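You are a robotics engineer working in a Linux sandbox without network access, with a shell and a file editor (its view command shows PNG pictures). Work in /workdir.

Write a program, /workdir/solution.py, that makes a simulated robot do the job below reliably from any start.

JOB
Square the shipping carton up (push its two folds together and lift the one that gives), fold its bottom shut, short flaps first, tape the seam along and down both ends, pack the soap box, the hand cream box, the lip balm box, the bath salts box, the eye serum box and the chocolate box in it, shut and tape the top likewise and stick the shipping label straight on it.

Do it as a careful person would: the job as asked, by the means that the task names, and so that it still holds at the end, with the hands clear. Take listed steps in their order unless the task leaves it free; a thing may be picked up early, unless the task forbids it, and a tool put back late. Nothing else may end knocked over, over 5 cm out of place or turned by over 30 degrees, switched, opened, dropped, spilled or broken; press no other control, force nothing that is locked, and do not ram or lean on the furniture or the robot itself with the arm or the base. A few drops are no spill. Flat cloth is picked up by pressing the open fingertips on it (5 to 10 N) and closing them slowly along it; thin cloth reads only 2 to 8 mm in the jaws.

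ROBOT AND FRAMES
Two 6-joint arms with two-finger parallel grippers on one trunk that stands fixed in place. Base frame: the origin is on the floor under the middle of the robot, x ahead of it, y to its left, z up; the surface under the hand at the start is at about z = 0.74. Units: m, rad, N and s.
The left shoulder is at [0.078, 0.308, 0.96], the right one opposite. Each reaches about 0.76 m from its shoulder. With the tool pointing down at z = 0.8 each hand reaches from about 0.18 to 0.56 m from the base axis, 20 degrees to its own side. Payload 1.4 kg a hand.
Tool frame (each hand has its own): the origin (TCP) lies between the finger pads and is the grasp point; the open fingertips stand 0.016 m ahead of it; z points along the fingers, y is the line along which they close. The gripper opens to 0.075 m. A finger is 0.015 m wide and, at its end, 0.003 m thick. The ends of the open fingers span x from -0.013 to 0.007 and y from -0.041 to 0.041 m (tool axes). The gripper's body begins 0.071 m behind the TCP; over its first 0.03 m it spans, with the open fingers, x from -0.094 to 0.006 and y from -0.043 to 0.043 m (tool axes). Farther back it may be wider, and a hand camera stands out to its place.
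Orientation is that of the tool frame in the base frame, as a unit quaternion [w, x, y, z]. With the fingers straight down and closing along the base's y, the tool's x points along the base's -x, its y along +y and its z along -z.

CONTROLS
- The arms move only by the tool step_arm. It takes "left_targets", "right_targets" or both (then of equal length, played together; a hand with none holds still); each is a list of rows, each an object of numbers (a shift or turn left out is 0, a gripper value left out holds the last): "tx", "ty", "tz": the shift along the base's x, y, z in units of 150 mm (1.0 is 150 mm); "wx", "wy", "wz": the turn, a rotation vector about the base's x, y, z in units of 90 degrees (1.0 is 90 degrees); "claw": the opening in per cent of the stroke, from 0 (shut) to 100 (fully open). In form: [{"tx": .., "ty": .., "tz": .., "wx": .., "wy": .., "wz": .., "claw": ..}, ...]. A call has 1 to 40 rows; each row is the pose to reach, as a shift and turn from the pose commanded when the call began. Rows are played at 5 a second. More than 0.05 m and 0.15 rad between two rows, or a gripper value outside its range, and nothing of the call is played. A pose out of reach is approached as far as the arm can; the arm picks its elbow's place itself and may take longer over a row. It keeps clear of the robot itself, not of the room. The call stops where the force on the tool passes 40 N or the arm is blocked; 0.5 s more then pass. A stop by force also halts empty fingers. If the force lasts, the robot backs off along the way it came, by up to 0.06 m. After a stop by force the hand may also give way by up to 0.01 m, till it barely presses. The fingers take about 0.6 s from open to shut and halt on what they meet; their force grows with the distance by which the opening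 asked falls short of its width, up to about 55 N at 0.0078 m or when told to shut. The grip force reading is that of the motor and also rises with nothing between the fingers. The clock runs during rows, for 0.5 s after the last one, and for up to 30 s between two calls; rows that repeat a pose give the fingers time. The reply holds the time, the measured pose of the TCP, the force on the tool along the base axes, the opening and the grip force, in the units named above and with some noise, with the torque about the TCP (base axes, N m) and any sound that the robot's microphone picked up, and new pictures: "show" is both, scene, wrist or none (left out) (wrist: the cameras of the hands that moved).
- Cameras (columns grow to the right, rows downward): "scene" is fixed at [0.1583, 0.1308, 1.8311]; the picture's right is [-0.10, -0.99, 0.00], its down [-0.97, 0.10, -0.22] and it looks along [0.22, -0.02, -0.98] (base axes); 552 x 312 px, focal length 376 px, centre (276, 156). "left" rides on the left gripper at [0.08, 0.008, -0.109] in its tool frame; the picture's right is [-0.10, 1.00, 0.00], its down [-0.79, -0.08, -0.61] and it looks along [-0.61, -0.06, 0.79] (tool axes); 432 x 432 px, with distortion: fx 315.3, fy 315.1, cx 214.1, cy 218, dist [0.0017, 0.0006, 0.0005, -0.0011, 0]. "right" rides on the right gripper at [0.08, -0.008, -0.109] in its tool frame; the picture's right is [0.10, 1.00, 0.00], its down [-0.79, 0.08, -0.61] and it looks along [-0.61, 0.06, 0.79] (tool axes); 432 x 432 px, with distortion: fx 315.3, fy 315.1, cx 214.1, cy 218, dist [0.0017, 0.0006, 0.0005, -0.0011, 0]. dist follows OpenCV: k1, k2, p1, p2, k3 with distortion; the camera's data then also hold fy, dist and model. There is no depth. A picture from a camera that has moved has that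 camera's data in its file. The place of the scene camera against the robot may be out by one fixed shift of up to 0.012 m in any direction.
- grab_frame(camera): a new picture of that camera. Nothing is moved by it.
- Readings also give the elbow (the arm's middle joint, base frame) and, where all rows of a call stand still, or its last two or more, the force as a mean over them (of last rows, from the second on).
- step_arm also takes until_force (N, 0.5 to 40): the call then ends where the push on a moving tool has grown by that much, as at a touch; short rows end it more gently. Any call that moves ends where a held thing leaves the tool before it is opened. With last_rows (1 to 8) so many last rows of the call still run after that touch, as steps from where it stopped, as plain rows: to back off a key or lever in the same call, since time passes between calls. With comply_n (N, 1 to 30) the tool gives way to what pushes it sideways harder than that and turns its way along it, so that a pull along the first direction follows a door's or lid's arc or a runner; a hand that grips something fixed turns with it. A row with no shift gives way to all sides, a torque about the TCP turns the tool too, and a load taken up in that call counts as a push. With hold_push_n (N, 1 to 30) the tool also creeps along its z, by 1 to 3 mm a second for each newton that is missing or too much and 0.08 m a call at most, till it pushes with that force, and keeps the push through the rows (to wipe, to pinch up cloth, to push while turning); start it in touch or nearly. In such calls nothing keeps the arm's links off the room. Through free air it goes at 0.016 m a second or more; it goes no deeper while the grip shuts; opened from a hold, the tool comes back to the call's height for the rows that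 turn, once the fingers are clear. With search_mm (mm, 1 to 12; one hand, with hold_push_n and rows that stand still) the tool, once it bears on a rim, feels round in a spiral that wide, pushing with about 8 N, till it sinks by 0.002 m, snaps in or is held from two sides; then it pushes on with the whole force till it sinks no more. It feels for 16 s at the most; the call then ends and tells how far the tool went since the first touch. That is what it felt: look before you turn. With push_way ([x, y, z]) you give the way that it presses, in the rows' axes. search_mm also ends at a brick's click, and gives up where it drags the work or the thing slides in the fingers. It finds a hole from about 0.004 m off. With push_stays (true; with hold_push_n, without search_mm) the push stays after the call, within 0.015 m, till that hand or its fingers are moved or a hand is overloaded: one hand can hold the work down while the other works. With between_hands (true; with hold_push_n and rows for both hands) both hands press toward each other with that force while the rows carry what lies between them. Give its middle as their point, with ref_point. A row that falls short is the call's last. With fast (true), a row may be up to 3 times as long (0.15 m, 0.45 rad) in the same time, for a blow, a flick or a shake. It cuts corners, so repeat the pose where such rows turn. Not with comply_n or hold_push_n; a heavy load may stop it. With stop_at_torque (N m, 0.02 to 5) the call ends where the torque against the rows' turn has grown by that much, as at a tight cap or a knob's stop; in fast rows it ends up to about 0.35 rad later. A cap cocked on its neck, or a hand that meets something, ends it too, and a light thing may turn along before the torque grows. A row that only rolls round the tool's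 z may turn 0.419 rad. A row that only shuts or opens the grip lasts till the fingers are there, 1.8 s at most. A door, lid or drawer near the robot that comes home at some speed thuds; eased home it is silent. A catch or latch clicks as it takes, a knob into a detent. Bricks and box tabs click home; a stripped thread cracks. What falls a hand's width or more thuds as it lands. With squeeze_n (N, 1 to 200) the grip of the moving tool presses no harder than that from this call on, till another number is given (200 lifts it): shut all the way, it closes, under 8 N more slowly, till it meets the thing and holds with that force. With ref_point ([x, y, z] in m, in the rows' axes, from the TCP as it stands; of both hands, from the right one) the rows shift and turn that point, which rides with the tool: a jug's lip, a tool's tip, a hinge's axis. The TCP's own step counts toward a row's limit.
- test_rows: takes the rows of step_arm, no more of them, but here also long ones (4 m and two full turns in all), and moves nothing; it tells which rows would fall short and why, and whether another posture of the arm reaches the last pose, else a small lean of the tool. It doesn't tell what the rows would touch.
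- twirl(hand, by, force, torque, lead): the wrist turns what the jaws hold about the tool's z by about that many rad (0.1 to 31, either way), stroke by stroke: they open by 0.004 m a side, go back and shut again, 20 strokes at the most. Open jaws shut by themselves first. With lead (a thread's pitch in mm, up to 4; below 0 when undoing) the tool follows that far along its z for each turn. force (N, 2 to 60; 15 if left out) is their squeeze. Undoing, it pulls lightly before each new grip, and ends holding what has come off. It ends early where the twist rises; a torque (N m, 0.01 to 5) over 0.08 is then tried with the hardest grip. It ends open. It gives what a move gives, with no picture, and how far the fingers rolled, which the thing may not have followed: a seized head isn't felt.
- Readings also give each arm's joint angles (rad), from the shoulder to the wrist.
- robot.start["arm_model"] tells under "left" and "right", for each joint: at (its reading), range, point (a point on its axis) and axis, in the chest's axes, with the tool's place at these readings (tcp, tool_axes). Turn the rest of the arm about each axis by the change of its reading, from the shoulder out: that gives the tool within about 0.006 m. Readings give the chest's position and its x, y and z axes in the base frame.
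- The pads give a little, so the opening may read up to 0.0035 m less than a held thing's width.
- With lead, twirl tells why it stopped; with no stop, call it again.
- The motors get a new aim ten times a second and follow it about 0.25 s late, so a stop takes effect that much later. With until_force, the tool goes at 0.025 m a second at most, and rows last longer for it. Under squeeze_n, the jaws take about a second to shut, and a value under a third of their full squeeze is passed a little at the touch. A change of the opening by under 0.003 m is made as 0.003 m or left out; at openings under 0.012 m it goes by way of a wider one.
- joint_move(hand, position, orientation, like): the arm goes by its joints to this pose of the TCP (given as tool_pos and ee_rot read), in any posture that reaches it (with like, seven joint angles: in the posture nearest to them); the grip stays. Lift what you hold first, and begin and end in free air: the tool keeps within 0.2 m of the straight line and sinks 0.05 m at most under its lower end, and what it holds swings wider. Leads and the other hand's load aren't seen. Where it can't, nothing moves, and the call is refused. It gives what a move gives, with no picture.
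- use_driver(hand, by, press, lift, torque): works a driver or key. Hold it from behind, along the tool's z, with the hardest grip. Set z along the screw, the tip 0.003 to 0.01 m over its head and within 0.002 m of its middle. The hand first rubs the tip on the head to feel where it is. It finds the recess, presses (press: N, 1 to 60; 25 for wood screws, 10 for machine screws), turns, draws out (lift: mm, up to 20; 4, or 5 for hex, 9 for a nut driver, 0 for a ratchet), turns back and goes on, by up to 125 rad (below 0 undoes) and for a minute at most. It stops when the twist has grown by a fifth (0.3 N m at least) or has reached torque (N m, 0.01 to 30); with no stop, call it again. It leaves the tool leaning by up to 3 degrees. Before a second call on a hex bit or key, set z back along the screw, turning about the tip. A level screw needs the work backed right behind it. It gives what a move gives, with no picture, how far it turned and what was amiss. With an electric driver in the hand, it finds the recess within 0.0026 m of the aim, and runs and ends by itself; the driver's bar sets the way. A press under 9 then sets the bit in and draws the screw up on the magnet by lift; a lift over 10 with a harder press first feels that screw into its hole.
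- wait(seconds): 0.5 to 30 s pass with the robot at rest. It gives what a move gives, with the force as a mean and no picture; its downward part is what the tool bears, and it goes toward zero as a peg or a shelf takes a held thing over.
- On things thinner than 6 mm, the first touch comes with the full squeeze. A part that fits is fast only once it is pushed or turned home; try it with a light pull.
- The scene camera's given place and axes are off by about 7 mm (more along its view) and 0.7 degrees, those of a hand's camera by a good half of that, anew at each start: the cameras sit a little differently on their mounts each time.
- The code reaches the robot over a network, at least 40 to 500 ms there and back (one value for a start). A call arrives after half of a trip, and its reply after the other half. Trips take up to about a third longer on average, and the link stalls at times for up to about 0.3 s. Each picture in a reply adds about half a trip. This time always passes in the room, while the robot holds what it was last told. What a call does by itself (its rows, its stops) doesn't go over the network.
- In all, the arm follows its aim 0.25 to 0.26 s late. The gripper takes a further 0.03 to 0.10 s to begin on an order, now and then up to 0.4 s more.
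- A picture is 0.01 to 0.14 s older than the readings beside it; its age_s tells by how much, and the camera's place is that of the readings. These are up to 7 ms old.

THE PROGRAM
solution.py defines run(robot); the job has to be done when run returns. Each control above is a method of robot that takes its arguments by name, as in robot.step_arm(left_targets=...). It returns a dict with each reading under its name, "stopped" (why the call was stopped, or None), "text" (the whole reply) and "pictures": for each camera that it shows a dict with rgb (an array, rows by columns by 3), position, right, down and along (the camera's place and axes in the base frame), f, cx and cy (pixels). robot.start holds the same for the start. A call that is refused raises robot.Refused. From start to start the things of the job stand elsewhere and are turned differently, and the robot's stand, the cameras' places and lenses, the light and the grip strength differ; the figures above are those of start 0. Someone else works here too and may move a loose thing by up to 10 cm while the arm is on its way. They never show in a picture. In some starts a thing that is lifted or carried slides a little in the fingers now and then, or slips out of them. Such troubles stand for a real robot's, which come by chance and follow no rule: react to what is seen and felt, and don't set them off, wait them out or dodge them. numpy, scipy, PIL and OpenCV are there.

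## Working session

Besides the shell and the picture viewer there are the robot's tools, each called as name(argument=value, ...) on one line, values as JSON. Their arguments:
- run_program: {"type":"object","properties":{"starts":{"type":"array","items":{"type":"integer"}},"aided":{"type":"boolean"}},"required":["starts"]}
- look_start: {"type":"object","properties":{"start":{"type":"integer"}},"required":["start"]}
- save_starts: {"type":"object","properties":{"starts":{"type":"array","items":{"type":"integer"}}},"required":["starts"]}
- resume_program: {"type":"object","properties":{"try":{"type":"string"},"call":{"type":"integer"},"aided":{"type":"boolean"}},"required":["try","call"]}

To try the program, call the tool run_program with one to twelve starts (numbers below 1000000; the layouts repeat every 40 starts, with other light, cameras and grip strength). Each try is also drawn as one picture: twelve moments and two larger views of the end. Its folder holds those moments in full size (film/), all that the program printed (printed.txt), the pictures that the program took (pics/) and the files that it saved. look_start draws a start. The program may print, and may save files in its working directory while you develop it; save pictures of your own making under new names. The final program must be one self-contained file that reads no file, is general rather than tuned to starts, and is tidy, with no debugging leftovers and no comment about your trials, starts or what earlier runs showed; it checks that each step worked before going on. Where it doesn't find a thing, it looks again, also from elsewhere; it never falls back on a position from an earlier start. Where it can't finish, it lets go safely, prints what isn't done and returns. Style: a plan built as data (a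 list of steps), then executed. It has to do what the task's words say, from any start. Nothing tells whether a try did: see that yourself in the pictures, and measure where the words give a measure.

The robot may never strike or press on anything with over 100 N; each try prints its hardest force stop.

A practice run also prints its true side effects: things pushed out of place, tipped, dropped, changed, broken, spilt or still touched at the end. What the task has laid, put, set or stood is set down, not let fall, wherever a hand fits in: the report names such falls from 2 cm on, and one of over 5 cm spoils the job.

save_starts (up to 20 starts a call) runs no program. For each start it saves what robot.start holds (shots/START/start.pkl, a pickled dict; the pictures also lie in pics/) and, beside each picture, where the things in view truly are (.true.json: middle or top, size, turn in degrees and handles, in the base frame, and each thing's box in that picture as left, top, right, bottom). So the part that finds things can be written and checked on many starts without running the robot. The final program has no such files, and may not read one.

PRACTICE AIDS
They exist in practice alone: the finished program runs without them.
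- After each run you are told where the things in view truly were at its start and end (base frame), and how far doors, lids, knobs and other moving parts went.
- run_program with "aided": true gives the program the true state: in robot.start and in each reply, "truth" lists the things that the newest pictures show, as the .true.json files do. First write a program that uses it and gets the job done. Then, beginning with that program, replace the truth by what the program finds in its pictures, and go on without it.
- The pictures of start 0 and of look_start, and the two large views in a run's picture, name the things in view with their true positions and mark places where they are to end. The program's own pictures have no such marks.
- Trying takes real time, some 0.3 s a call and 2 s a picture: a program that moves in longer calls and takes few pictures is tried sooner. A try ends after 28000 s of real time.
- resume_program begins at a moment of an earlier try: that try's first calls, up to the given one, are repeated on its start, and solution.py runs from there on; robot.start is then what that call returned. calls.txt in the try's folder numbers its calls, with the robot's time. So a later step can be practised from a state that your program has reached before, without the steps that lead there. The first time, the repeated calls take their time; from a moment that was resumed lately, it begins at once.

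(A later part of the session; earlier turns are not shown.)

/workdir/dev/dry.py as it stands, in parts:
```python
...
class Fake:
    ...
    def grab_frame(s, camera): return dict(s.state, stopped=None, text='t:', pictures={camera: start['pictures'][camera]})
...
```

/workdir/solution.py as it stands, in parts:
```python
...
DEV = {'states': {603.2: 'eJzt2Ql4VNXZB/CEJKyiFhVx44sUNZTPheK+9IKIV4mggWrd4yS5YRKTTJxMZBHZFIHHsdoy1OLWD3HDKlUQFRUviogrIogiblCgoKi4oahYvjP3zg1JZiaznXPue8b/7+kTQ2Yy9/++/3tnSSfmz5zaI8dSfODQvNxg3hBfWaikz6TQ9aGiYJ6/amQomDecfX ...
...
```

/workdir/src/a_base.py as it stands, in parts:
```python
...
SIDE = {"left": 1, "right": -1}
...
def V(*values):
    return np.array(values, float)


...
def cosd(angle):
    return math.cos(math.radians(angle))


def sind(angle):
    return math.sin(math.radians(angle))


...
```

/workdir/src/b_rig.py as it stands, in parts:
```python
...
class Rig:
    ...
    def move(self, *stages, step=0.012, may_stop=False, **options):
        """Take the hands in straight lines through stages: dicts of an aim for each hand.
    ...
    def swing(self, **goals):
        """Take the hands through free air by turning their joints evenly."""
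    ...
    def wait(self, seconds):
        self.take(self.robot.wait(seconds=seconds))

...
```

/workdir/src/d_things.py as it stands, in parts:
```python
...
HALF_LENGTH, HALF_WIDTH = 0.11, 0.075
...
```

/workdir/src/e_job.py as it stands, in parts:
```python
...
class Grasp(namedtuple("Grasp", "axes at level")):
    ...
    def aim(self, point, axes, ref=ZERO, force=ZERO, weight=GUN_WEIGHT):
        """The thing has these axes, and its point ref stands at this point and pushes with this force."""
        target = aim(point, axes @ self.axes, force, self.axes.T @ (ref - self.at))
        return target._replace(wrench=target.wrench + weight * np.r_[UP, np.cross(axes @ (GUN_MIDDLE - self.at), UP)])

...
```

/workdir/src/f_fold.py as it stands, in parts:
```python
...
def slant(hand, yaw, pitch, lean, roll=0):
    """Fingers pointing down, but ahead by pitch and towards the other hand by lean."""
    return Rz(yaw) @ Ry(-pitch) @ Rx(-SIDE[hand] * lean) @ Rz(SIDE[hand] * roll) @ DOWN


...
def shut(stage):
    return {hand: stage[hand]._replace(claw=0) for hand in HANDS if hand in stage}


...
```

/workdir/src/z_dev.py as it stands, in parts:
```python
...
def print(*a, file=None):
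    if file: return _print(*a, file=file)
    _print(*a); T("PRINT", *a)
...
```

```bash
cd /workdir; cat src/g_tape.py src/h_turn.py src/i_pack.py
```

```text
# ---------------------------------------------------------------- the tape gun

# The gun can be picked up where it lies only in the first grasp, and can tape only in the second.
FORWARD = Grasp(Ry(-10) @ DOWN, V(-0.072, -0.018, 0), GUN_LEVEL)
REVERSED = Grasp(Ry(-10) @ Rz(180) @ DOWN, V(-0.06, -0.018, 0), GUN_LEVEL)


def gun_axes(yaw, pitch):
    """The gun stands on edge and points along the seam, up by pitch."""
    return Rz(yaw) @ Rx(pitch) @ np.array([(0, 1, 0), (0, 0, -1), (-1, 0, 0)]).T


def gun_ready(job):
    return REVERSED.aim(V(0.46, job.carton.place.y - 0.27, job.hinge + 0.04), gun_axes(10, -85), ROLLER)


def holds_gun(rig):
    return 0.016 < rig.opening("right") < 0.028


def parking_place(job):
    """Where the gun can lie so that both grasps reach it, clear of the label and the carton."""
    arm, walls = job.rig.arms["right"], block((-0.08, -0.115, 0), (0.08, 0.115, 0))
    rim = np.vstack([GUN_ROLL[:8], GUN_NOSE[::2], GUN_HANDLE[::2], [(-0.06, -0.06, 0), (-0.06, 0.024, 0)]])
    hand = np.vstack([rim, disc(-0.132, -0.018, 0.075, 0)])

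    def merit(place):
        points = place.carry(rim)
        merits = [(points[:, 0].min() - 0.26) / 0.05, (0.6 - points[:, 0].max()) / 0.04,
                  arm.margin(REVERSED.lying(place)) / 0.2, arm.margin(FORWARD.lying(place)) / 0.3]
        if min(merits) > 0:
            merits += [gap(points, job.label.carry(FEEDER)) / 0.025, gap(place.carry(hand), job.spot.carry(walls)) / 0.04,
                       gap(place.carry(hand), job.carton.place.carry(walls)) / 0.025]
        return min(min(merits), 1) - place.distance(job.gun)

    best = Place(0.43, job.gun.y - 0.02, -50)
    for steps, counts in (((0.02, 0.02, 10), (5, 8, 4)), ((0.007, 0.007, 4), (2, 2, 2))):
        best = max((Place(*(best[:3] + V(*steps) * k)) for k in itertools.product(*(range(-n, n + 1) for n in counts))), key=merit)
    return best


def look_at_gun(job):
    views, old = [], job.gun
    for back, aside, height in ((0.15, 0, 0.3), (0.2, -0.08, 0.36), (0.1, 0.05, 0.4)):
        target = old(-0.035, 0, GUN_LEVEL)
        views += look(job.rig, right=(target + V(-back, aside, height), target))
        fit = find_gun(views, (old.x - 0.25, old.x + 0.25, old.y - 0.25, min(old.y + 0.25, 0.1)))
        if found(fit, 50):
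            job.gun = Place(*fit.x)
            return
    raise Trouble("the tape gun is not to be seen")


def pick_gun(job, grasp):
    rig = job.rig
    look_at_gun(job)
    target = grasp.lying(job.gun)
    rig.swing(right=backed(target, 0.13, 0.06))
    rig.move({"right": backed(target, 0.04), "step": 0.025}, {"right": target})
    rig.settle(right=target)
    rig.grip("right", 0)
    if not holds_gun(rig):
        rig.grip("right", 0.06)
        raise Trouble("the gun's handle is not between the fingers")
    job.grasp = grasp
    rig.go("right", *(grasp.lying(job.gun, up, GUN_WEIGHT) for up in (0.005, 0.04)))


def lay_gun(job, place):
    rig, grasp = job.rig, job.grasp
    rig.move({"right": grasp.lying(place, 0.03, GUN_WEIGHT), "step": 0.025},
             {"right": grasp.lying(place, 0.002, GUN_WEIGHT)}, {"right": grasp.lying(place)}, step=0.006)
    rig.grip("right", 0.06)
    job.gun, job.grasp = place, None
    rig.go("right", backed(grasp.lying(place), 0.13), step=0.025)


def move_gun(job, place):
    """Carry the lying gun over to this place."""
    pick_gun(job, FORWARD)
    job.rig.go("right", *(FORWARD.lying(at, 0.1, GUN_WEIGHT) for at in (job.gun, place)), step=0.02)
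    lay_gun(job, place)


def turn_gun(job):
    job.rig.swing(left=job.rig.home("left"))
    move_gun(job, parking_place(job))


def restore_gun(job):
    move_gun(job, job.gun_home)


def take_gun(job):
    pick_gun(job, REVERSED)
    job.rig.go("right", REVERSED.lying(job.gun, 0.26, GUN_WEIGHT), step=0.025)
    job.rig.swing(right=gun_ready(job))


def park_gun(job):
    job.rig.swing(right=gun_ready(job), left=job.rig.home("left"))
    job.rig.swing(right=REVERSED.lying(job.gun, 0.26, GUN_WEIGHT))
    lay_gun(job, job.gun)


def tape_end(job):
    """Lay a strip up the right end and along the seam, while the left fingers hold flaps and carton down."""
    rig, place, top = job.rig, job.carton.place, job.hinge + CARD_THICKNESS
    wall = -HALF_LENGTH - CARD_THICKNESS - ROLLER_RADIUS

    def roller(y, z, pitch, along=0, down=0, **extra):
        force = place.axes @ V(0, along, -down)
        return {"right": REVERSED.aim(place(0, y, top + z), gun_axes(place.yaw, pitch), ROLLER, force), **extra}

    def fingers(y, z, force=0, **extra):
        R = slant("left", place.yaw, 0, 35, -90)
        return {"left": aim(place(0, y, top + z), R, place.axes @ V(0, -force / 6, -force), claw=0.048), **extra}

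    def heard(sound, *stages):
        rig.heard = ""
        rig.move(*stages)
        return sound in rig.heard

    rig.swing(**fingers(0.08, 0.075), **roller(wall - 0.05, 0.0, -55))
    rig.move(fingers(0.05, 0.05), fingers(0.05, 0.002, 12), fingers(0.05, 0.002, 24, step=0.02),
             roller(wall - 0.025, -0.058, -40, step=0.02))
    for force in (7, 8.5, 10):
        if heard("rip", roller(wall - 0.003, -0.056, -40), roller(wall, -0.055, -40, force),
                 roller(wall, -0.008, -40, force, step=0.008)):
            break
        rig.move(roller(wall - 0.015, -0.008, -40), roller(wall - 0.015, -0.058, -40))
    else:
        raise Trouble("no tape came off the roll")
    rig.move(roller(wall, 0, -44, 1), roller(wall, 0.022, -75), roller(-0.122, 0.029, -104), roller(-0.107, 0.024, -104),
             roller(-0.102, 0.012, -104), roller(-0.097, 0.012, -104, 1, 8), roller(-0.045, 0.012, -102, 2, 8))
    rig.move(fingers(0.06, 0.002), fingers(0.12, 0.01, step=0.03), fingers(0.29, 0.06, step=0.03))
    rig.move(roller(0.085, 0.012, -102, 2, 8), roller(0.1, 0.015, -95), roller(0.137, 0.014, -80), step=0.015)
    cut = any(heard("snap", roller(0.139, z, pitch)) for z, pitch in ((-0.008, -75), (-0.018, -70), (-0.028, -65)))
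    rig.move(roller(0.148, 0.06, -85), roller(-0.1, 0.08, -90), step=0.03)
    rig.swing(right=gun_ready(job))
    if not cut:
        raise Trouble("the tape was not cut")


def squeeze_and_slide(job, legs):
    """Slide the carton between the left fingertip and the gun's butt.

    Each leg gives the carton's middle and the line of the squeeze before and after, and half the width on that line.
    """
    def pose(place, half, force=0, up=0, **extra):
        way, middle = place.axes[:, 1], place(z=job.hinge - 0.025 + up)
        R = slant("left", place.yaw * (0.6 if place.yaw > 0 else 0.3), 18, 48)
        axes = Ry(-10 - 0.2 * place.yaw) @ Rz(0.25 * place.yaw - 90) @ Ry(-20)
        butt = middle - (half + 0.006 * abs(sind(place.yaw))) * way
        return {"left": aim(middle + (half + 0.003) * way, R, -force * way, claw=0),
                "right": REVERSED.aim(butt, axes, BUTT, force * way), **extra}

    job.rig.swing(**pose(legs[0][0], 0.17, up=0.07))
    for first, last, half in legs:
        job.rig.move(pose(first, half + 0.035, up=0.07), pose(first, half + 0.03, step=0.02),
                     pose(first, half, step=0.012), pose(first, half, 6),
                     *(pose(first.towards(last, k / 6), half, 6, step=0.018) for k in range(1, 7)),
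                     pose(last, half), pose(last, half + 0.025), pose(last, half + 0.035, up=0.07), step=0.035)
    job.rig.swing(right=gun_ready(job))


def shove_to_spot(job):
    x, y, yaw, _ = np.subtract(job.carton.place, job.spot)
    if not (-0.015 < x < 0.03 and abs(y) < 0.03 and -7 < yaw < 11):
        squeeze_and_slide(job, [(job.carton.place, job.spot, HALF_LENGTH + CARD_THICKNESS)])
        job.carton = job.carton._replace(place=job.spot)
        look_at_carton(job, hands=["left"])


def turn_carton(job):
    """Half a turn in three squeezes."""
    spot, length, width = job.spot, HALF_LENGTH + CARD_THICKNESS, HALF_WIDTH + CARD_THICKNESS
    first, last = spot._replace(yaw=-45), spot._replace(yaw=45)
    squeeze_and_slide(job, [(job.carton.place, last, length), (first, last, width), (first, spot, length)])
    job.carton = job.carton._replace(place=spot, flaps=(90,) * 4)
    look_at_carton(job, hands=["left"])


# ---------------------------------------------------------------- turning the carton over

def turn_over(job):
    """Two quarter turns about the length: the open left fingers turn one end, the right fingertip is the pivot."""
    look_at_carton(job)
    rig, half = job.rig, HALF_LENGTH + CARD_THICKNESS

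    def pose(place, z, turn, force=0, out=0, **extra):
        way = place.axes[:, 1]
        R = place.axes @ Ry(turn - 232) @ Rx(-128) @ Rz(90) @ DOWN
        return {"left": aim(place(0, half + out, z), R, -force * way, V(0.007, 0, 0.016), 0.05),
                "right": aim(place(0, -half - 0.002 - out, z), slant("right", place.yaw, 20, 45), force * way, claw=0), **extra}

    first, middle, last = job.carton.place, job.spot._replace(yaw=6), job.spot._replace(yaw=10)
    rig.swing(**pose(first, 0.92, 0, out=0.06))
    for start, end, heights in ((first, middle, (0.845, 0.895, 0.8185)), (middle, last, (0.8185, 0.872, 0.811))):
        low, high, down = heights
        rig.move(pose(start, low, 0, out=0.02, step=0.03), pose(start, low, 0), pose(start, low, 0, 8, hold=2),
                 pose(start, low + 0.02, 0, 8),
                 *(pose(start.towards(end, share), z, 90 * share, 8, step=0.02) for share, z in
                   ((0.15, high - 0.01), (0.35, high), (0.55, high), (0.8, high - 0.02), (1, down + 0.015))),
                 pose(end, down - 0.004, 90, 8, step=0.005), pose(end, down - 0.002, 90), pose(end, down, 90, out=0.02))
    rig.move(pose(last, 0.93, 62, out=0.07), step=0.03)
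    job.hinge, job.carton = HINGE_TOP_UP, Carton(last, 0, (0, 0, 0, 0))
    look_at_carton(job)


def spread_short_flaps(job):
    """Bend the short top flaps outwards, so that a hand fits into the carton."""
    rig, place = job.rig, job.carton.place

    def pressed(angle, force, out=0, up=0, **extra):
        def pose(hand, side):
            rise, face = V(0, side * sind(angle), cosd(angle)), V(0, -side * cosd(angle), sind(angle))
            point = place(*(V(0, side * HALF_LENGTH, job.hinge + up) + 0.052 * rise + (0.004 + out) * face))
            return aim(point, slant(hand, place.yaw, 15, np.interp(angle, (60, 115), (14, 22))), -force * place.axes @ face)
        return both(pose, **extra)

    rig.swing(**shut(pressed(0, 0, 0.025, 0.06)))
    rig.move(pressed(0, 0, 0.02, step=0.02), pressed(0, 0),
             *(pressed(angle, force) for angle, force in ((10, 4), (30, 5), (60, 6), (90, 6), (115, 6))))
    rig.wait(8)
    rig.move(pressed(115, 0), pressed(90, 0), pressed(60, 0), pressed(40, 0, 0.005), pressed(30, 0, 0.01, 0.04), step=0.015)


def short_flaps_spread(job):
    look_at_carton(job, (-66, -66, 0, 0))
    return max(job.carton.flaps[:2]) < -45


# ---------------------------------------------------------------- packing

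# Where each box goes: by which long wall, how far along the carton and how high above its floor.  The ends take one layer
# only, since the short flaps dip in there.  The hand is nearly as long as the carton, hence the grasp's tilt and offset.
Berth = namedtuple("Berth", "side along level tilt offset")
BERTHS = {"soap box": Berth(1, 0.047, 0, 0, -0.014), "hand cream box": Berth(1, -0.051, 0, 8, 0.026),
          "lip balm box": Berth(1, 0, 0.03, 4, 0), "bath salts box": Berth(-1, -0.045, 0, 8, 0.02),
          "eye serum box": Berth(-1, 0.05, 0, 0, -0.016), "chocolate box": Berth(-1, 0, 0.032, 4, 0)}
FLOOR = 2 * CARD_THICKNESS
HAND_OUTLINE = np.array([(x, side * y, z) for x, y, z in ((-0.094, 0.05, -0.08), (-0.045, 0.055, -0.1), (0.006, 0.05, -0.1),
                                                          (0.06, 0.02, -0.12), (0.11, 0.02, -0.135)) for side in (1, -1)])
SPREAD_CARTON = block((-0.08, -0.178, 0), (0.08, 0.178, 0))


def box_grasp(tilt, offset):
    return Grasp(Ry(-tilt) @ DOWN, V(-offset, 0, 0.023), TABLE)


def packing_grasp(box):
    return box_grasp(*BERTHS[box.name][3:])


def reaches(job, target):
    return job.rig.arms["left"].margin(target) > 0.03 and np.allclose(clear_of_shelf(target).R, target.R)


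def grasp_for(job, box, place):
    """The grasp for packing if the arm reaches the box so, else the most upright one that it can take."""
    grasps = [packing_grasp(box)] + [box_grasp(tilt, np.clip(tilt / 60, -0.3, 0.25) * box.length)
                                     for tilt in sorted(range(-39, 49, 3), key=abs)]
    return next((grasp for grasp in grasps if all(reaches(job, grasp.lying(place, up)) for up in (0, 0.02))), grasps[-1])


def hand_room(job, grasp, place):
    """How far the hand that takes a box at this place is from the carton with its flaps spread."""
    target, carton = grasp.lying(place), job.carton.place if job.hinge == HINGE_TOP_UP else job.spot._replace(yaw=10)
    return gap(HAND_OUTLINE @ target.R.T + target.position, carton.carry(SPREAD_CARTON))


def free_place(job, box, held):
    """Where the box can lie within easy reach: on the known part of the table, or else on a box that is packed later."""
    rest = [other for other in BOXES if other != box and other.name in job.boxes]
    solids = [job.boxes[other.name].carry(box_solid(other)) for other in rest]
    solids += [] if job.carton else [job.flat.carry(block((-0.124, -FOLD - 0.04, 0), (0.124, FOLD + 0.04, 0.01)))]
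    rim = np.array([(x * (box.length / 2 + 0.005), y * (box.width / 2 + 0.02), 0) for x in (-1, -0.5, 0, 0.5, 1) for y in (-1, 0, 1)])
    wanted, (x0, x1, y1) = packing_grasp(box), job.bench

    def merit(place):
        if not reaches(job, held.lying(place)):
            return -9
        rooms = [hand_room(job, grasp, place) - 0.01 for grasp in (held, wanted)]
        rooms += [gap(place.carry(rim), solid) for solid in solids if not place.raised or solid[:, 2].max() > place.raised + 0.011]
        return (min(*rooms, 5 * min(rooms), 0.015) + 0.015 * reaches(job, wanted.lying(place, 0.04)) - 0.012 * bool(place.raised)
                - 0.02 * place.distance(Place(0.4, 0.38, 0)) - 0.00005 * abs(place.yaw))

    grid = itertools.product(np.arange(x0, x1, 0.015), np.arange(y1, 0.26, -0.015), (-20, 0, 20))
    tops = [job.boxes[other.name]._replace(raised=other.height) for other in rest
            if BOXES.index(other) > BOXES.index(box) and not job.boxes[other.name].raised]
    return max([Place(*place) for place in grid] + tops, key=merit)


def look_at_box(job, box):
    """Find the box anew, and end with the open fingers over it."""
    rig = job.rig
    for _ in range(4):
        old = job.boxes[box.name]
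        rig.swing(left=backed(grasp_for(job, box, old).lying(old, 0.03), 0.12, STROKE))
        fit, raised = find_box([rig.view("left")], box, around(old, 0.06), old.raised), old.raised
        for middle in (old(z=TABLE), V(0.35, 0.4, TABLE), V(0.55, 0.35, TABLE), V(0.42, 0.2, TABLE)):
            if not found(fit, 40, 0.7):
                fit, raised = find_box(look(rig, left=(middle + V(-0.14, 0.03, 0.38), middle)), box, BOX_REGION), 0
        if not found(fit, 40, 0.7):
            break
        job.boxes[box.name] = new = Place(*fit.x[:2], wrap(fit.x[2], 180), raised)
        if new.distance(old) < 0.01 and abs(new.yaw - old.yaw) < 10:
            return new
    raise Trouble(f"the {box.name} is not to be seen")


def holds_box(rig, box):
    return abs(rig.opening("left") + 0.0015 - box.width) < 0.005


def pick_box(job, box):
    rig, place = job.rig, look_at_box(job, box)
    grasp = grasp_for(job, box, place)
    target, opening = grasp.lying(place), box.width + 0.02
    rig.move({"left": backed(target, 0.04, opening), "step": 0.02}, {"left": target}, step=0.008)
    rig.settle(left=target)
    rig.grip("left", 0, squeeze_n=25)
    if not holds_box(rig, box):
        rig.grip("left", opening)
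        raise Trouble(f"the {box.name} is not between the fingers")
    rig.go("left", grasp.lying(place, 0.03))
    return grasp


def set_down(job, box, target, gape):
    rig, above = job.rig, target.shifted(0.012 * UP)
    if not holds_box(rig, box):
        raise Trouble(f"the {box.name} slipped out")
    rig.go("left", above)
    rig.settle(left=above)
    rig.go("left", rig.aims["left"].shifted(-0.016 * UP), step=0.005)
    rig.grip("left", box.width + gape, squeeze_n=200)


def put_aside(job, box, grasp):
    """Lay the box that is held at a free place."""
    place = free_place(job, box, grasp)
    height = 0.05 + max(other.raised for other in (place, *job.boxes.values()))
    job.rig.go("left", *(grasp.lying(at._replace(raised=height)) for at in (job.boxes[box.name], place)), step=0.025)
    set_down(job, box, grasp.lying(place), 0.016)
    job.boxes[box.name] = place
    job.rig.go("left", backed(grasp.lying(place), 0.06), step=0.02)


def crowding(job):
    """The boxes that could not be picked up once the carton stands at its spot."""
    return [box for box in BOXES if hand_room(job, grasp_for(job, box, job.boxes[box.name]), job.boxes[box.name]) < 0.004]


def clear_spot(job):
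    for box in crowding(job):
        put_aside(job, box, pick_box(job, box))


def berth_of(job, box):
    berth, carton = BERTHS[box.name], job.carton.place
    return Place(*carton(berth.side * (0.058 - box.width / 2), berth.along)[:2], carton.yaw - 90, FLOOR + berth.level)


def pack(job, box):
    """Take the box as its berth needs, by way of a free place if it lies out of reach for that, and set it in."""
    rig, berth = job.rig, BERTHS[box.name]
    grasp = pick_box(job, box)
    if not np.allclose(grasp.axes, packing_grasp(box).axes):
        put_aside(job, box, grasp)
        grasp = pick_box(job, box)
    rig.go("left", grasp.lying(job.boxes[box.name]._replace(raised=0.165)), step=0.025)
    watch_carton(job)
    carton, place = job.carton.place, berth_of(job, box)

    def over(along, up, turn=0):
        return grasp.lying(Place(*carton(0, along)[:2], place.yaw + turn, up))

    def leaning(up):
        """The fingers slant towards the wall, since they are thick at the root; the box lands on its inner edge."""
        edge = V(0, -berth.side * box.width / 2, 0)
        return grasp.aim(place(*edge) + (TABLE + up) * UP, place.axes @ Rx(13 * berth.side), edge, weight=0)

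    rig.go("left", over(0.2, 0.17, 25), over(0.2 * berth.along, 0.16), step=0.025)
    rig.go("left", over(0.2 * berth.along, place.raised + 0.095), leaning(0.045), step=0.015)
    set_down(job, box, leaning(0), 0.007)
    del job.boxes[box.name]
    rig.move({"left": backed(leaning(0), 0.04)}, {"left": over(0.2 * berth.along, place.raised + 0.095), "step": 0.02},
             {"left": over(0.2 * berth.along, 0.17), "step": 0.025},
             {"left": over(0.6 * berth.along + 0.02, 0.19)._replace(claw=STROKE), "step": 0.025})


def is_packed(job, box):
    place = berth_of(job, box)
    fit = find_box([job.rig.view("left")], box, around(place, 0.05), place.raised)
    return found(fit, 30, 0.5) and place.distance(Place(*fit.x)) < 0.015
```

```bash
cd /workdir; cat src/y_plan.py src/z_dev.py dev/build.py dev/tr.sh
```

```text
# ---------------------------------------------------------------- the plan

Step = namedtuple("Step", "name action check arguments", defaults=(None, ()))
TRIES = 3
PLAN = [
    Step("calibrate the arms", calibrate),
    Step("find the things", take_stock),
    Step("clear the spot to work at", clear_spot),
    Step("square the carton up", square_up, is_square),
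    Step("stand it bottom up", stand_up, ready_to_fold),
    Step("fold the short bottom flaps", fold_short_flaps, short_flaps_down),
    Step("fold the long bottom flaps", fold_long_flaps),
    Step("turn the tape gun round", turn_gun),
    Step("take the tape gun", take_gun),
    Step("set the carton right", shove_to_spot),
    Step("tape the bottom from one end", tape_end),
    Step("turn the carton round", turn_carton),
    Step("set the carton right", shove_to_spot),
    Step("tape the bottom from the other end", tape_end),
    Step("lay the tape gun down", park_gun),
    Step("turn the carton over", turn_over),
    Step("spread the short top flaps", spread_short_flaps, short_flaps_spread),
    *(Step(f"pack the {box.name}", pack, is_packed, (box,)) for box in BOXES),
    Step("fold the short top flaps", fold_short_flaps, short_flaps_down),
    Step("fold the long top flaps", fold_long_flaps),
    Step("take the tape gun", take_gun),
    Step("set the carton right", shove_to_spot),
    Step("tape the top from one end", tape_end),
    Step("turn the carton round", turn_carton),
    Step("set the carton right", shove_to_spot),
    Step("tape the top from the other end", tape_end),
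    Step("lay the tape gun down", park_gun),
    Step("put the tape gun back", restore_gun),
]


def back_off(job):
    """Lift the hands straight up, out of whatever they were doing."""
    rig = job.rig
    lifts = {}
    for hand in HANDS:
        p, R = rig.pose(hand)
        lifts[hand] = aim(V(p[0], p[1] + 0.03 * SIDE[hand], max(p[2], job.hinge + 0.11)), R, ref=ZERO)
    rig.move(lifts, step=0.02, may_stop=True)


def attempt(job, step):
    """Do a step until its check holds.  Returns what went wrong last, or None."""
    reason = None
    for _ in range(TRIES):
        try:
            if reason:
                back_off(job)
            step.action(job, *step.arguments)
            if step.check is None or step.check(job, *step.arguments):
                return None
            reason = "its check failed"
        except (Trouble, job.rig.robot.Refused) as trouble:
            reason = str(trouble)
        print(f"{step.name}: {reason}")
    return reason


def run(robot):
    job = Job(robot)
    for number, step in enumerate(PLAN):
        if attempt(job, step):
            back_off(job)
            print("Not done: " + "; ".join(later.name for later in PLAN[number:]))
            return
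    print("Done.")


# ================================================================ dev harness
import pickle as _pk, io as _io, zlib as _zl, base64 as _b64, traceback as _tb
np.set_printoptions(suppress=True, linewidth=200)
def T(*a):
    with open("trace.txt", "a") as f: print(*a, file=f)
class _P(_pk.Pickler):
    def persistent_id(s, o):
        if isinstance(o, type) and globals().get(o.__name__) is o: return o.__name__
        if isinstance(o, Spy): return "SPY"
class _U(_pk.Unpickler):
    def persistent_load(s, n): return globals()[n]
def truth_line(tr, only=None):
    out = []; fl = []
    for t in tr or []:
        n = t["name"]
        if n.startswith("shipping carton") and "now" in t: w = n.split()[2:4]; fl.append(w[0][0].upper() + w[1][0] + f"{t['now']:g}")
        elif n == "shipping carton": out.append(f"C{t['centre']} y{t['yaw']:g} t{t['tilt']}")
        elif n == "shipping carton inside": out.append(f"in{t['top']}")
        elif only and any(k in n for k in only) and "centre" in t: out.append(f"{n.split()[-1 if 'box' not in n else 0]}{t['centre']} y{t.get('yaw')} t{t.get('tilt')}")
    return " ".join(out + sorted(fl))
class Spy:
    def __init__(s, robot): s.r = robot; s.start = robot.start; s.Refused = robot.Refused; s.n = 0; s.t = robot.start.get("t", 0); s.truth = None
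    def __getattr__(s, name):
        def call(**k):
            try: rep = getattr(s.r, name)(**k)
            except s.Refused as e: T("REFUSED", str(e)[:200]); raise
            s.n += 1; s.t = rep.get("t", s.t); s.truth = rep.get("truth")
            extra = [l[:140] for l in rep["text"].split("\n") if not l.startswith(("t:", "left_", "right_", "left joints", "right joints", "chest", "truth", "stops so far", "picture"))]
            if name == "grab_frame": T(f"[{s.n}] {k['camera']} t={s.t:.0f}", truth_line(s.truth, DEV.get("show")))
            elif extra: T(f"[{s.n}] NOTE", extra)
            with open("log.pkl", "ab") as f: _pk.dump(dict(n=s.n, call=name, **{a: v for a, v in rep.items() if a != "pictures"}), f)
            return rep
        return call
_play, _move, _locate, _fit_arms = Rig.play, Rig.move, locate, fit_arms
def play(s, paths, **o):
    r = _play(s, paths, **o); line = f"[{s.robot.n}] t={s.robot.t:.0f}"
    for h, path in paths.items():
        a = path[-1]; p, R = s.pose(h); give = max(np.degrees(np.linalg.norm(rotation_vector(s.arms[h].pose(s.arms[h].solve(t)[0])[1] @ t.R.T))) for t in path)
        line += f" | {h[0]} {(p + R @ a.ref).round(3)} e{((p + R @ a.ref - a.point) * 1000).round(0)} r{np.degrees(np.linalg.norm(rotation_vector(R @ a.R.T))):.0f} F{V(*s.reading[h + '_contact_force']).round(0)} op{s.opening(h) * 1000:.0f}" + (f" GIVE{give:.0f}" if give > 2 else "")
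    T(line.replace(". ", " ").replace(".]", "]"), r or "")
    return r
def move(s, *stages, **o):
    if not DEV.get("watching") or not DEV.get("since", 0) <= s.robot.n < DEV.get("until", 9999): return _move(s, *stages, **o)
    k = DEV.get("split", 99)
    for i in range(0, len(stages), k):
        r = _move(s, *stages[i:i + k], **o); s.robot.grab_frame(camera="scene")
        if r: return r
def locate(*a, **k):
    f = _locate(*a, **k); T("    fit", None if f.x is None else f.x.round(3), f"share {f.share:.2f} n {f.count}"); return f
def fit_arms(*a):
    f = _fit_arms(*a); T("    arms", f.x[:3].round(3), f"share {f.share:.2f} n {f.count}", np.degrees(f.x[3:9]).round(1), np.degrees(f.x[21:27]).round(1)); return f
Rig.play, Rig.move = play, move
_print = print
def print(*a, file=None):
    if file: return _print(*a, file=file)
    _print(*a); T("PRINT", *a)
def run(robot):
    global SPY
    SPY = Spy(robot); first = 0; key = next(iter(DEV["states"]), None)
    if key in DEV.get("states", {}):
        loaded = [_U(_io.BytesIO(_zl.decompress(_b64.b64decode(b)))).load() for b in DEV["states"].values()]
        first, SPY.n, job = min(loaded, key=lambda e: sum(np.abs(np.subtract(e[2].rig.reading[k], robot.start[k])).sum() for k in ("left_joint angles", "right_joint angles") if k in robot.start))
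        for k, v in Job(SPY).__dict__.items(): job.__dict__.setdefault(k, v)
    else: job = Job(SPY)
    first += DEV.get("shift", 0)
    if "before" in DEV: DEV["before"](job)
    for k in range(first, min(DEV.get("stop", 99), len(PLAN))):
        T(f"==== {k} {PLAN[k].name}"); DEV["watching"] = k in DEV.get("watch", ())
        try: bad = attempt(job, PLAN[k])
        except Exception: T(_tb.format_exc()); print(_tb.format_exc()[-150:]); return
        if bad: print("FAILED", k, PLAN[k].name); break
        job.rig.reading.pop("pictures", None); b = _io.BytesIO(); _P(b).dump((k + 1, SPY.n, job))
        with open(f"state_{k + 1}.txt", "w") as f: f.write(f"{SPY.n} {round(SPY.t, 2)} " + _b64.b64encode(_zl.compress(b.getvalue())).decode())
    else: print("ok", SPY.n, round(SPY.t))
    if "after" in DEV: DEV["after"](job)
"""build.py [final] [stop=N] [watch=a,b] [split=k] [show=box,gun] [tries=n] [from=RUN_START:STEP ...] [extra=file]"""
import sys,glob,py_compile
src=''.join(open(f).read() for f in sorted(glob.glob('/workdir/src/[a-y]_*.py')))
if 'final' not in sys.argv:
    D={'states':{}}; extra=''
    for a in sys.argv[1:]:
        k,v=a.split('=')
        if k=='from':
            run,step=v.split(':'); r,_,st=run.partition('_'); d=glob.glob(f'/workdir/runs/{int(r):03d}_start{st or "*"}')[0]; n,t,b=open(f'{d}/state_{step}.txt').read().split(); D['states'][float(t)]=b; print('resume',d.split('/')[-1],'call',n)
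        elif k=='watch': D[k]=[int(x) for x in v.split(',')]
        elif k=='show': D[k]=v.split(',')
        elif k=='extra': extra+=open(v).read()
        elif k=='tries': extra+=f'\nTRIES = {v}\n'
        else: D[k]=int(v)
    src+=f'\nDEV = {D!r}\n'+open('/workdir/src/z_dev.py').read()+extra
open('/workdir/solution.py','w').write(src); py_compile.compile('/workdir/solution.py',doraise=True); print(len(src.split('\n')),'lines')
#!/bin/bash
# tr.sh RUN FROMSTEP [maxlines]: short traces
for d in /workdir/runs/$(printf %03d $1)_start*; do echo "--- ${d##*/}"; sed -n "/==== $2 /,\$p" $d/trace.txt | grep -v "^\[[0-9]*\] right t=" | sed 's/ op0//g; s/ op75//g' | cut -c1-${W:-170} | head -${3:-60}; done
```

```bash
cd /workdir; python3 dev/build.py from=79:23 watch=23 split=1 show=box stop=24 tries=1; ls runs/080_start13/pics | tail -8; cat runs/080_start13/trace.txt | head -30 | cut -c1-260
```

```text
resume 079_start13 call 259
1715 lines
341_right.json
341_right.png
343_right.json
343_right.png
345_left.json
345_left.png
346_right.json
346_right.png
==== 23 fold the short top flaps
[260] t=607 | l [0.381 0.248 0.915] e[-2 -1 -1] r1 F[1 0 0] op0 | r [ 0.444 -0.135  0.916] e[-3  1 -0] r0 F[-3  1 -2] op0 
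[261] t=611 | l [0.384 0.182 0.886] e[ -7 -12   3] r4 F[ 0  1 -1] op0 | r [ 0.426 -0.068  0.885] e[-11  13   1] r4 F[ 0 -0 -2] op0 
[262] t=614 | l [0.396 0.125 0.815] e[-7  2  6] r1 F[-0 -1  7] op0 | r [ 0.419 -0.021  0.802] e[ -6 -11  -7] r2 F[-1  2  4] op0 
[264] t=630 | l [0.385 0.223 0.939] e[-1  1 -3] r1 F[-1 -1 -1] op0 | r [ 0.44  -0.109  0.935] e[-1  0 -7] r1 F[ 2  1 -1] op0 
[265] t=636 | l [0.27  0.172 1.036] e[-0 -1  0] r1 F[ 1 -0  0] op75 | r [ 0.264 -0.066  1.026] e[ 1  1 -1] r1 F[ 0  1 -1] op75 
[266] left t=636 C[0.338, 0.044, 0.79] y100 t90 in[0.414, 0.057, 0.748] label[0.47, -0.41, 0.815] y-90.0 t0 Bt-1.5 Fb90 Ft1.1 Lt81.6 Lw90.9 Rb89.7 Rt68.8 Rw90.9
[267] right t=636 C[0.338, 0.044, 0.79] y100 t90 in[0.414, 0.057, 0.748] label[0.47, -0.41, 0.815] y-90.0 t0 Bt-1.5 Ft1.1 Lt81.6 Lw90.9 Rb89.7 Rt68.8 Rw90.9
    fit [ 0.413  0.053  9.594 -1.703 88.923 85.172  2.379 -0.831] share 0.77 n 229
    fit [  0.413   0.053   9.637  -1.745  88.799 -30.754   2.346  -0.527] share 0.79 n 220
    fit [  0.412   0.06    9.1    -0.115 -26.514  85.791   2.659  -1.069] share 0.81 n 236
    fit [  0.413   0.055   9.61   -0.149 -26.819 -30.634   2.343  -0.723] share 0.74 n 194
==== 24 fold the long top flaps
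[268] t=641 | l [0.484 0.238 0.95 ] e[-4 -0  2] r0 F[-4 -1 -2] op0 | r [ 0.339 -0.133  0.949] e[ 1 -1  1] r1 F[-2  1 -0] op0 
[269] t=646 | l [0.513 0.089 0.899] e[31 24  1] r8 F[ 3  5 -2] op0 | r [0.367 0.025 0.849] e[-19 -23  -3] r6 F[-13 -11  20] op0 GIVE5 
[271] t=653 | l [0.52  0.076 0.903] e[8 7 5] r3 F[2 1 1] op0 | r [0.358 0.042 0.891] e[-2 -1 -5] r2 F[ 1  0 -1] op0 
[272] t=658 | l [0.503 0.059 0.929] e[11  3 10] r3 F[2 1 2] op0 | r [0.324 0.038 0.819] e[-8 -1 -1] r18 F[-5 -3  2] op0 GIVE23 
[273] NOTE ['stopped in row 19 (left hand): the arm was blocked (hand on something outside); the commanded pose is now the measured one']
[273] t=663 | l [0.507 0.075 0.909] e[74 29 62] r21 F[-1 -0  2] op0 | r [0.333 0.032 0.818] e[ 1 -7 -2] r17 F[-1 -2  1] op0 GIVE17 stopped in row 19 (left hand): the arm was blocked (hand on something outside); the commanded pose is now the measured one
[275] t=672 | l [0.472 0.053 0.922] e[19  4 17] r5 F[2 3 3] op0 | r [0.301 0.027 0.837] e[-10  -9 -13] r20 F[ 1  0 -3] op0 GIVE23 
[276] t=675 | l [0.502 0.061 0.922] e[10  6  3] r2 F[4 2 2] op0 | r [0.341 0.056 0.854] e[10 17 34] r13 F[-9 -6 12] op0 GIVE23 
[277] NOTE ['stopped in row 19 (left hand): the arm was blocked (hand on something outside); the commanded pose is now the measured one']
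[277] t=680 | l [0.523 0.068 0.905] e[90 22 58] r22 F[0 0 1] op0 | r [0.327 0.063 0.858] e[-4 24 38] r15 F[-2 -2  3] op0 GIVE17 stopped in row 19 (left hand): the arm was blocked (hand on something outside); the commanded pose is now the measured one
[279] t=689 | l [0.474 0.057 0.919] e[22  8 14] r6 F[3 2 2] op0 | r [0.314 0.042 0.855] e[2 7 5] r15 F[1 1 1] op0 GIVE23 
[280] t=692 | l [0.502 0.061 0.923] e[10  5  4] r2 F[4 2 2] op0 | r [0.341 0.055 0.855] e[ 9 17 35] r13 F[-9 -5 10] op0 GIVE23 
[281] NOTE ['stopped in row 18 (left hand): the arm was blocked (hand on something outside); the commanded pose is now the measured one']
[281] t=696 | l [0.525 0.067 0.908] e[92 21 61] r29 F[-4  3  4] op0 | r [0.321 0.064 0.858] e[-10  25  38] r15 F[-1  1  0] op0 GIVE17 stopped in row 18 (left hand): the arm was blocked (hand on something outside); the commanded pose is now the measured one
[283] t=706 | l [0.477 0.053 0.923] e[24  4 18] r5 F[7 1 2] op0 | r [0.316 0.039 0.852] e[5 4 2] r15 F[-1  0  2] op0 GIVE23 
[284] t=707 | l [0.447 0.165 0.941] e[-15  -6 -15] r6 F[ 0 -0 -1] op0 | r [0.308 0.03  0.912] e[ 6 -3 -8] r3 F[ 1  1 -1] op0 GIVE10 
[285] t=713 | l [0.255 0.159 1.023] e[-13 -10 -12] r6 F[1 0 1] op74 | r [ 0.27  -0.073  1.02 ] e[ 8 -2 -7] r3 F[ 1  0 -0] op75 
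```

```bash
cd /workdir; python3 - <<'E'
import pickle
L=[]
with open('runs/080_start13/log.pkl','rb') as f:
    while True:
        try: L.append(pickle.load(f))
        except EOFError: break
for r in L:
    if r.get('truth') and r['call']=='grab_frame':
        print(r['n'])
        for t in r['truth']: print('  ',t)
        break
E
```

```text
266
   {'name': 'shipping carton', 'centre': [0.338, 0.044, 0.79], 'size': [0.22, 0.096, 0.004], 'yaw': 100.0, 'tilt': 90, 'foot_top_z': [0.742, 0.838]}
   {'name': 'shipping carton inside', 'top': [0.414, 0.057, 0.748], 'size': [0.208, 0.138], 'yaw': 100.0}
   {'name': 'hand cream box', 'centre': [0.461, 0.014, 0.762], 'size': [0.04, 0.03, 0.095], 'yaw': -166.0, 'tilt': 90, 'foot_top_z': [0.747, 0.777]}
   {'name': 'lip balm box', 'centre': [0.457, 0.069, 0.788], 'size': [0.03, 0.024, 0.072], 'yaw': -167.0, 'tilt': 88, 'foot_top_z': [0.775, 0.802]}
   {'name': 'bath salts box', 'centre': [0.396, 0.009, 0.763], 'size': [0.05, 0.032, 0.075], 'yaw': -170.0, 'tilt': 90, 'foot_top_z': [0.747, 0.779]}
   {'name': 'eye serum box', 'centre': [0.369, 0.099, 0.763], 'size': [0.032, 0.032, 0.085], 'yaw': -171.0, 'tilt': 90, 'foot_top_z': [0.747, 0.779]}
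   {'name': 'chocolate box', 'centre': [0.387, 0.053, 0.79], 'size': [0.054, 0.022, 0.085], 'yaw': -171.0, 'tilt': 90, 'foot_top_z': [0.779, 0.801]}
   {'name': 'shipping label', 'centre': [0.47, -0.41, 0.815], 'size': [0.076, 0.114, 0.0], 'yaw': -90.0, 'tilt': 0, 'foot_top_z': [0.814, 0.816]}
   {'name': 'shipping carton front top flap', 'centre': [0.339, 0.044, 0.876], 'handles': [[0.339, 0.044, 0.906]], 'moves': 'turns', 'axis': [-0.17, 0.99, 0.0], 'pivot': [0.338, 0.044, 0.838], 'now': 1.1, 'shut_open': [90.0, 0.0]}
   {'name': 'shipping carton right top flap', 'centre': [0.4, 0.131, 0.848], 'handles': [[0.405, 0.104, 0.859]], 'moves': 'turns', 'axis': [0.99, 0.15, 0.0], 'pivot': [0.395, 0.166, 0.834], 'now': 68.8, 'shut_open': [90.0, 0.0]}
   {'name': 'shipping carton left top flap', 'centre': [0.427, -0.017, 0.84], 'handles': [[0.423, 0.012, 0.844]], 'moves': 'turns', 'axis': [-0.99, -0.15, 0.0], 'pivot': [0.433, -0.054, 0.834], 'now': 81.6, 'shut_open': [90.0, 0.0]}
   {'name': 'shipping carton right wall', 'centre': [0.395, 0.166, 0.79], 'moves': 'turns', 'axis': [0.0, 0.0, -1.0], 'pivot': [0.321, 0.153, 0.79], 'now': 90.9, 'shut_open': [90.0, 0.0]}
   {'name': 'shipping carton left wall', 'centre': [0.433, -0.054, 0.79], 'moves': 'turns', 'axis': [0.0, 0.0, -1.0], 'pivot': [0.507, -0.041, 0.79], 'now': 90.9, 'shut_open': [90.0, 0.0]}
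   {'name': 'shipping carton back top flap', 'centre': [0.491, 0.068, 0.876], 'handles': [[0.492, 0.068, 0.906]], 'moves': 'turns', 'axis': [0.17, -0.99, 0.0], 'pivot': [0.49, 0.068, 0.838], 'now': -1.5, 'shut_open': [90.0, 0.0]}
   {'name': 'shipping carton right bottom flap', 'centre': [0.401, 0.129, 0.745], 'handles': [[0.382, 0.095, 0.745]], 'moves': 'turns', 'axis': [-0.99, -0.15, 0.0], 'pivot': [0.395, 0.166, 0.746], 'now': 89.7, 'shut_open': [90.0, 0.0]}
   {'name': 'shipping carton front bottom flap', 'centre': [0.376, 0.051, 0.742], 'handles': [[0.411, 0.021, 0.742]], 'moves': 'turns', 'axis': [0.17, -0.99, 0.0], 'pivot': [0.338, 0.044, 0.742], 'now': 90.0, 'shut_open': [90.0, 0.0]}
```

```bash
cd /workdir
cat > /tmp/x1.py <<'E'
def _exp(job):
    rig, place, hinge = job.rig, job.carton.place, job.hinge
    def flap(hand, angle, across=0, down=0, out=0, up=0, aside=0):
        def by_angle(*values):
            return np.interp(angle, (0, 55, 90), values)
        side = SIDE[hand]
        rise, face = V(-side * sind(angle), 0, cosd(angle)), V(side * cosd(angle), 0, sind(angle))
        point = V(side * HALF_WIDTH, side * aside, hinge + up) + by_angle(0.058, 0.054, 0.048) * rise + (0.01 + out) * face
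        if hand == "left":
            R = slant(hand, place.yaw, by_angle(18, 10, 10) + 60 * aside, by_angle(52, 48, 40), -25)
        else:
            R = slant(hand, place.yaw, by_angle(50, 45, 35), by_angle(35, 30, 20))
        return aim(place(*point), R, place.axes @ V(-side * across, 0, -down))
    def flaps(far, near, across=0, down_far=0, down_near=0, **where):
        return {"left": flap("left", far, across, down_far, **where), "right": flap("right", near, across, down_near, **where)}
    rig.swing(**shut(flaps(0, 0, out=0.02, up=0.05, aside=0.17)))
    rig.move(flaps(0, 0, out=0.025, up=0.012, aside=0.12) | {"step": 0.03}, flaps(0, 0, out=0.025, up=0.012) | {"step": 0.025},
             flaps(0, 0), flaps(5, 5, 5))
    for f in (8, 10, 12, 14):
        rig.move(flaps(22, 25, f, 0.3 * f, 0.4 * f), may_stop=True); rig.robot.grab_frame(camera="scene")
        rig.wait(6); rig.robot.grab_frame(camera="scene")
    rig.move(flaps(0, 0, out=0.02), may_stop=True); rig.robot.grab_frame(camera="scene")
DEV["after"] = _exp
E
python3 dev/build.py from=79:22 shift=1 stop=24 tries=1 extra=/tmp/x1.py
```

```text
resume 079_start13 call 230
1738 lines
```

resume_program(try="079_start13", call=230, aided=true)

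```text
start 13: the program ran to its end; ended at 630 s after 28 calls; force stops 0; side effects: order box back top is still touched; picture: runs/081_start13/film.png
truly, at the start (base frame, m): shipping carton middle [0.485, 0.11, 0.742], turned -90.0 degrees; soap box middle [0.39, 0.31, 0.754], turned -86.0 degrees; shipping carton inside top [0.443, 0.11, 0.818], turned -90.0 degrees; hand cream box middle [0.39, 0.405, 0.755], turned -95.0 degrees; lip balm box middle [0.512, 0.31, 0.752], turned -93.0 degrees; bath salts box middle [0.512, 0.405, 0.756], turned -84.0 degrees; eye serum box middle [0.634, 0.31, 0.756], turned -88.0 degrees; chocolate box middle [0.634, 0.405, 0.751], turned -94.0 degrees; shipping label middle [0.47, -0.41, 0.815], turned -90.0 degrees; shipping carton back bottom flap middle [0.399, -0.04, 0.751], turned to 0.0 degrees (shut 90.0, open 0.0); shipping carton front bottom flap middle [0.399, 0.11, 0.742], turned to 0.0 degrees (shut 90.0, open 0.0); shipping carton left bottom flap middle [0.403, 0.145, 0.748], turned to 0.0 degrees (shut 90.0, open 0.0); shipping carton back wall middle [0.485, -0.04, 0.751], turned to 178.0 degrees (shut 90.0, open 0.0); shipping carton left wall middle [0.485, 0.145, 0.748], turned to 2.0 degrees (shut 90.0, open 0.0); shipping carton back top flap middle [0.571, -0.04, 0.751], turned to 0.0 degrees (shut 90.0, open 0.0); shipping carton front top flap middle [0.571, 0.11, 0.742], turned to 0.0 degrees (shut 90.0, open 0.0)
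truly, at the end (base frame, m): shipping carton middle [0.393, 0.029, 0.79], turned 110.0 degrees; soap box middle [0.477, 0.11, 0.761], turned -160.0 degrees; hand cream box middle [0.516, 0.022, 0.762], turned -154.0 degrees; lip balm box middle [0.501, 0.076, 0.788], turned -156.0 degrees; bath salts box middle [0.454, 0.004, 0.763], turned -158.0 degrees; chocolate box middle [0.634, 0.405, 0.751], turned -94.0 degrees; shipping label middle [0.47, -0.41, 0.815], turned -90.0 degrees; shipping carton back top flap middle [0.528, 0.079, 0.875], turned to 14.2 degrees (shut 90.0, open 0.0); shipping carton front top flap middle [0.401, 0.032, 0.875], turned to 13.5 degrees (shut 90.0, open 0.0); shipping carton right top flap middle [0.439, 0.125, 0.84], turned to 81.3 degrees (shut 90.0, open 0.0); shipping carton left top flap middle [0.49, -0.014, 0.84], turned to 81.6 degrees (shut 90.0, open 0.0); shipping carton back wall middle [0.537, 0.082, 0.79], turned to 90.1 degrees (shut 90.0, open 0.0); shipping carton right wall middle [0.426, 0.16, 0.79], turned to 89.9 degrees (shut 90.0, open 0.0); shipping carton left wall middle [0.503, -0.05, 0.79], turned to 89.9 degrees (shut 90.0, open 0.0); shipping carton right bottom flap middle [0.439, 0.125, 0.745], turned to 89.7 degrees (shut 90.0, open 0.0); shipping carton front bottom flap middle [0.428, 0.042, 0.742], turned to 90.0 degrees (shut 90.0, open 0.0)
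truly, parts that move: shipping carton back bottom flap turns from 90 (shut) to 0 (open) degrees: 0 at the start, 0 to 90.1 on the way, 90 at the end; shipping carton front bottom flap turns from 90 (shut) to 0 (open) degrees: 0 at the start, 0 to 90.2 on the way, 90 at the end; shipping carton left bottom flap turns from 90 (shut) to 0 (open) degrees: 0 at the start, 0 to 89.9 on the way, 89.7 at the end; shipping carton back wall turns from 90 (shut) to 0 (open) degrees: 178 at the start, 89.1 to 178 on the way, 90.1 at the end; shipping carton left wall turns from 90 (shut) to 0 (open) degrees: 2 at the start, 2 to 90.9 on the way, 89.9 at the end; shipping carton back top flap turns from 90 (shut) to 0 (open) degrees: 0 at the start, -1.4 to 44.5 on the way, 14.2 at the end; shipping carton front top flap turns from 90 (shut) to 0 (open) degrees: 0 at the start, 0 to 34.5 on the way, 13.5 at the end; shipping carton right top flap turns from 90 (shut) to 0 (open) degrees: -64.6 at the start, -64.6 to 134.7 on the way, 81.3 at the end
ok 238 589
```

```bash
cd /workdir; cut -c1-230 runs/081_start13/trace.txt | sed 's/label\[[^]]*\] y[-0-9.]* t0//'
```

```text
==== 23 fold the short top flaps
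[231] t=560 | l [0.382 0.249 0.916] e[-1 -1  0] r0 F[2 1 1] op0 | r [ 0.444 -0.135  0.916] e[-3  1  0] r1 F[-4  2 -2] op0 
[232] t=564 | l [0.386 0.183 0.886] e[ -6 -12   2] r4 F[-0  1 -1] op0 | r [ 0.426 -0.068  0.885] e[-11  12   1] r4 F[ 0 -0 -2] op0 
[233] t=568 | l [0.396 0.134 0.803] e[-7 11 -6] r3 F[-1 -2  1] op0 | r [ 0.422 -0.02   0.802] e[ -4 -10  -7] r2 F[1 3 3] op0 
[235] t=584 | l [0.386 0.221 0.941] e[-1 -2 -1] r1 F[ 0 -1 -2] op0 | r [ 0.441 -0.109  0.937] e[-1 -0 -5] r1 F[-1  0 -2] op0 
[236] t=589 | l [0.271 0.172 1.037] e[ 0 -1  0] r0 F[ 0  1 -0] op75 | r [ 0.263 -0.065  1.027] e[ 0  2 -0] r1 F[ 0 -1 -1] op75 
[237] left t=589 C[0.338, 0.045, 0.79] y100 t90 in[0.413, 0.058, 0.748] Bt-1.4 Fb90 Ft1.1 Lt81.6 Lw90.9 Rb89.7 Rt81.3 Rw90.9
[238] right t=589 C[0.338, 0.045, 0.79] y100 t90 in[0.413, 0.058, 0.748] Bt-1.4 Ft1.1 Lt81.6 Lw90.9 Rb89.7 Rt81.3 Rw90.9
    fit [ 0.412  0.062  9.279 -0.406 85.213 86.17   2.748 -0.747] share 0.81 n 247
    fit [  0.413   0.053   9.525  -1.789  87.908 -32.058   2.589  -0.933] share 0.78 n 222
    fit [  0.412   0.062   9.185  -0.303 -26.633  86.2     2.788  -0.42 ] share 0.82 n 240
    fit [  0.412   0.061   9.137  -1.754 -27.099 -30.392   2.77    0.926] share 0.71 n 197
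PRINT ok 238 589
[239] t=594 | l [0.487 0.247 0.945] e[-1  0 -3] r0 F[1 0 0] op0 | r [ 0.336 -0.123  0.949] e[ 0 -1  1] r0 F[2 1 1] op0 
[240] t=598 | l [0.484 0.074 0.897] e[-6 -1 -1] r2 F[ 7 -0  0] op0 | r [0.342 0.049 0.904] e[9 0 6] r3 F[-5 -3 -0] op0 GIVE9 
[241] t=599 | l [0.47  0.073 0.893] e[-4  0 -3] r2 F[10 -1  0] op0 | r [0.358 0.048 0.9  ] e[ 6 -4  5] r2 F[-10  -4   3] op0 
[242] scene t=599 C[0.338, 0.042, 0.79] y100 t90 Bt20.5 Bw90 Ft20.7 Lb89.7 Lt82.1 Lw90 Rb89.7 Rt82 Rw90
[244] scene t=605 C[0.338, 0.042, 0.79] y100 t90 Bt22.1 Bw90.1 Ft22 Lb89.7 Lt82.5 Lw89.9 Rb89.7 Rt82.5 Rw89.9
[245] t=606 | l [0.467 0.072 0.891] e[-7 -0 -5] r2 F[12  3  2] op0 | r [0.362 0.048 0.899] e[10 -4  4] r3 F[-8 -3  3] op0 
[246] scene t=606 C[0.338, 0.042, 0.79] y100 t90 Bt23.2 Bw90.1 Ft23.4 Lb89.7 Lt82.8 Lw89.9 Rb89.7 Rt82.8 Rw89.9
[248] scene t=613 C[0.336, 0.04, 0.79] y101 t90 Bt27.4 Bw90.1 Ft26.2 Lb89.7 Lt83.9 Lw89.9 Rb89.7 Rt83.9 Rw89.9
[249] t=614 | l [0.442 0.067 0.887] e[-32  -5  -9] r8 F[6 2 4] op0 | r [0.369 0.045 0.893] e[17 -8 -2] r4 F[-5  3  1] op0 
[250] scene t=614 C[0.333, 0.035, 0.79] y103 t90 Bt44.5 Bw90.1 Ft34.5 Lb89.7 Lt86.4 Lw89.9 Rb89.7 Rt86.4 Rw89.9
[252] scene t=621 C[0.377, 0.025, 0.79] y108 t90 Bt21.4 Bw90.1 Ft18.2 Lb89.7 Lt82.4 Lw89.9 Rb89.7 Rt82.4 Rw89.9
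[253] t=622 | l [0.387 0.064 0.872] e[-87  -9 -24] r21 F[3 0 1] op0 | r [0.399 0.029 0.903] e[ 47 -23   8] r12 F[-0  2  0] op0 
[254] scene t=622 C[0.388, 0.023, 0.79] y113 t90 Bt21.4 Bw90.1 Ft13.6 Lb89.7 Lt82.4 Lw89.9 Rb89.7 Rt82.4 Rw89.9
[256] scene t=628 C[0.388, 0.023, 0.79] y113 t90 Bt21.4 Bw90.1 Ft13.6 Lb89.7 Lt82.4 Lw89.9 Rb89.7 Rt82.4 Rw89.9
[257] t=630 | l [0.507 0.075 0.901] e[-8 -4  3] r2 F[-5  0 -1] op0 | r [0.312 0.047 0.899] e[4 2 1] r7 F[2 3 0] op0 GIVE7 
[258] scene t=630 C[0.393, 0.029, 0.79] y110 t90 Bt14.2 Bw90.1 Ft13.5 Lb89.7 Lt81.6 Lw89.9 Rb89.7 Rt81.3 Rw89.9
```

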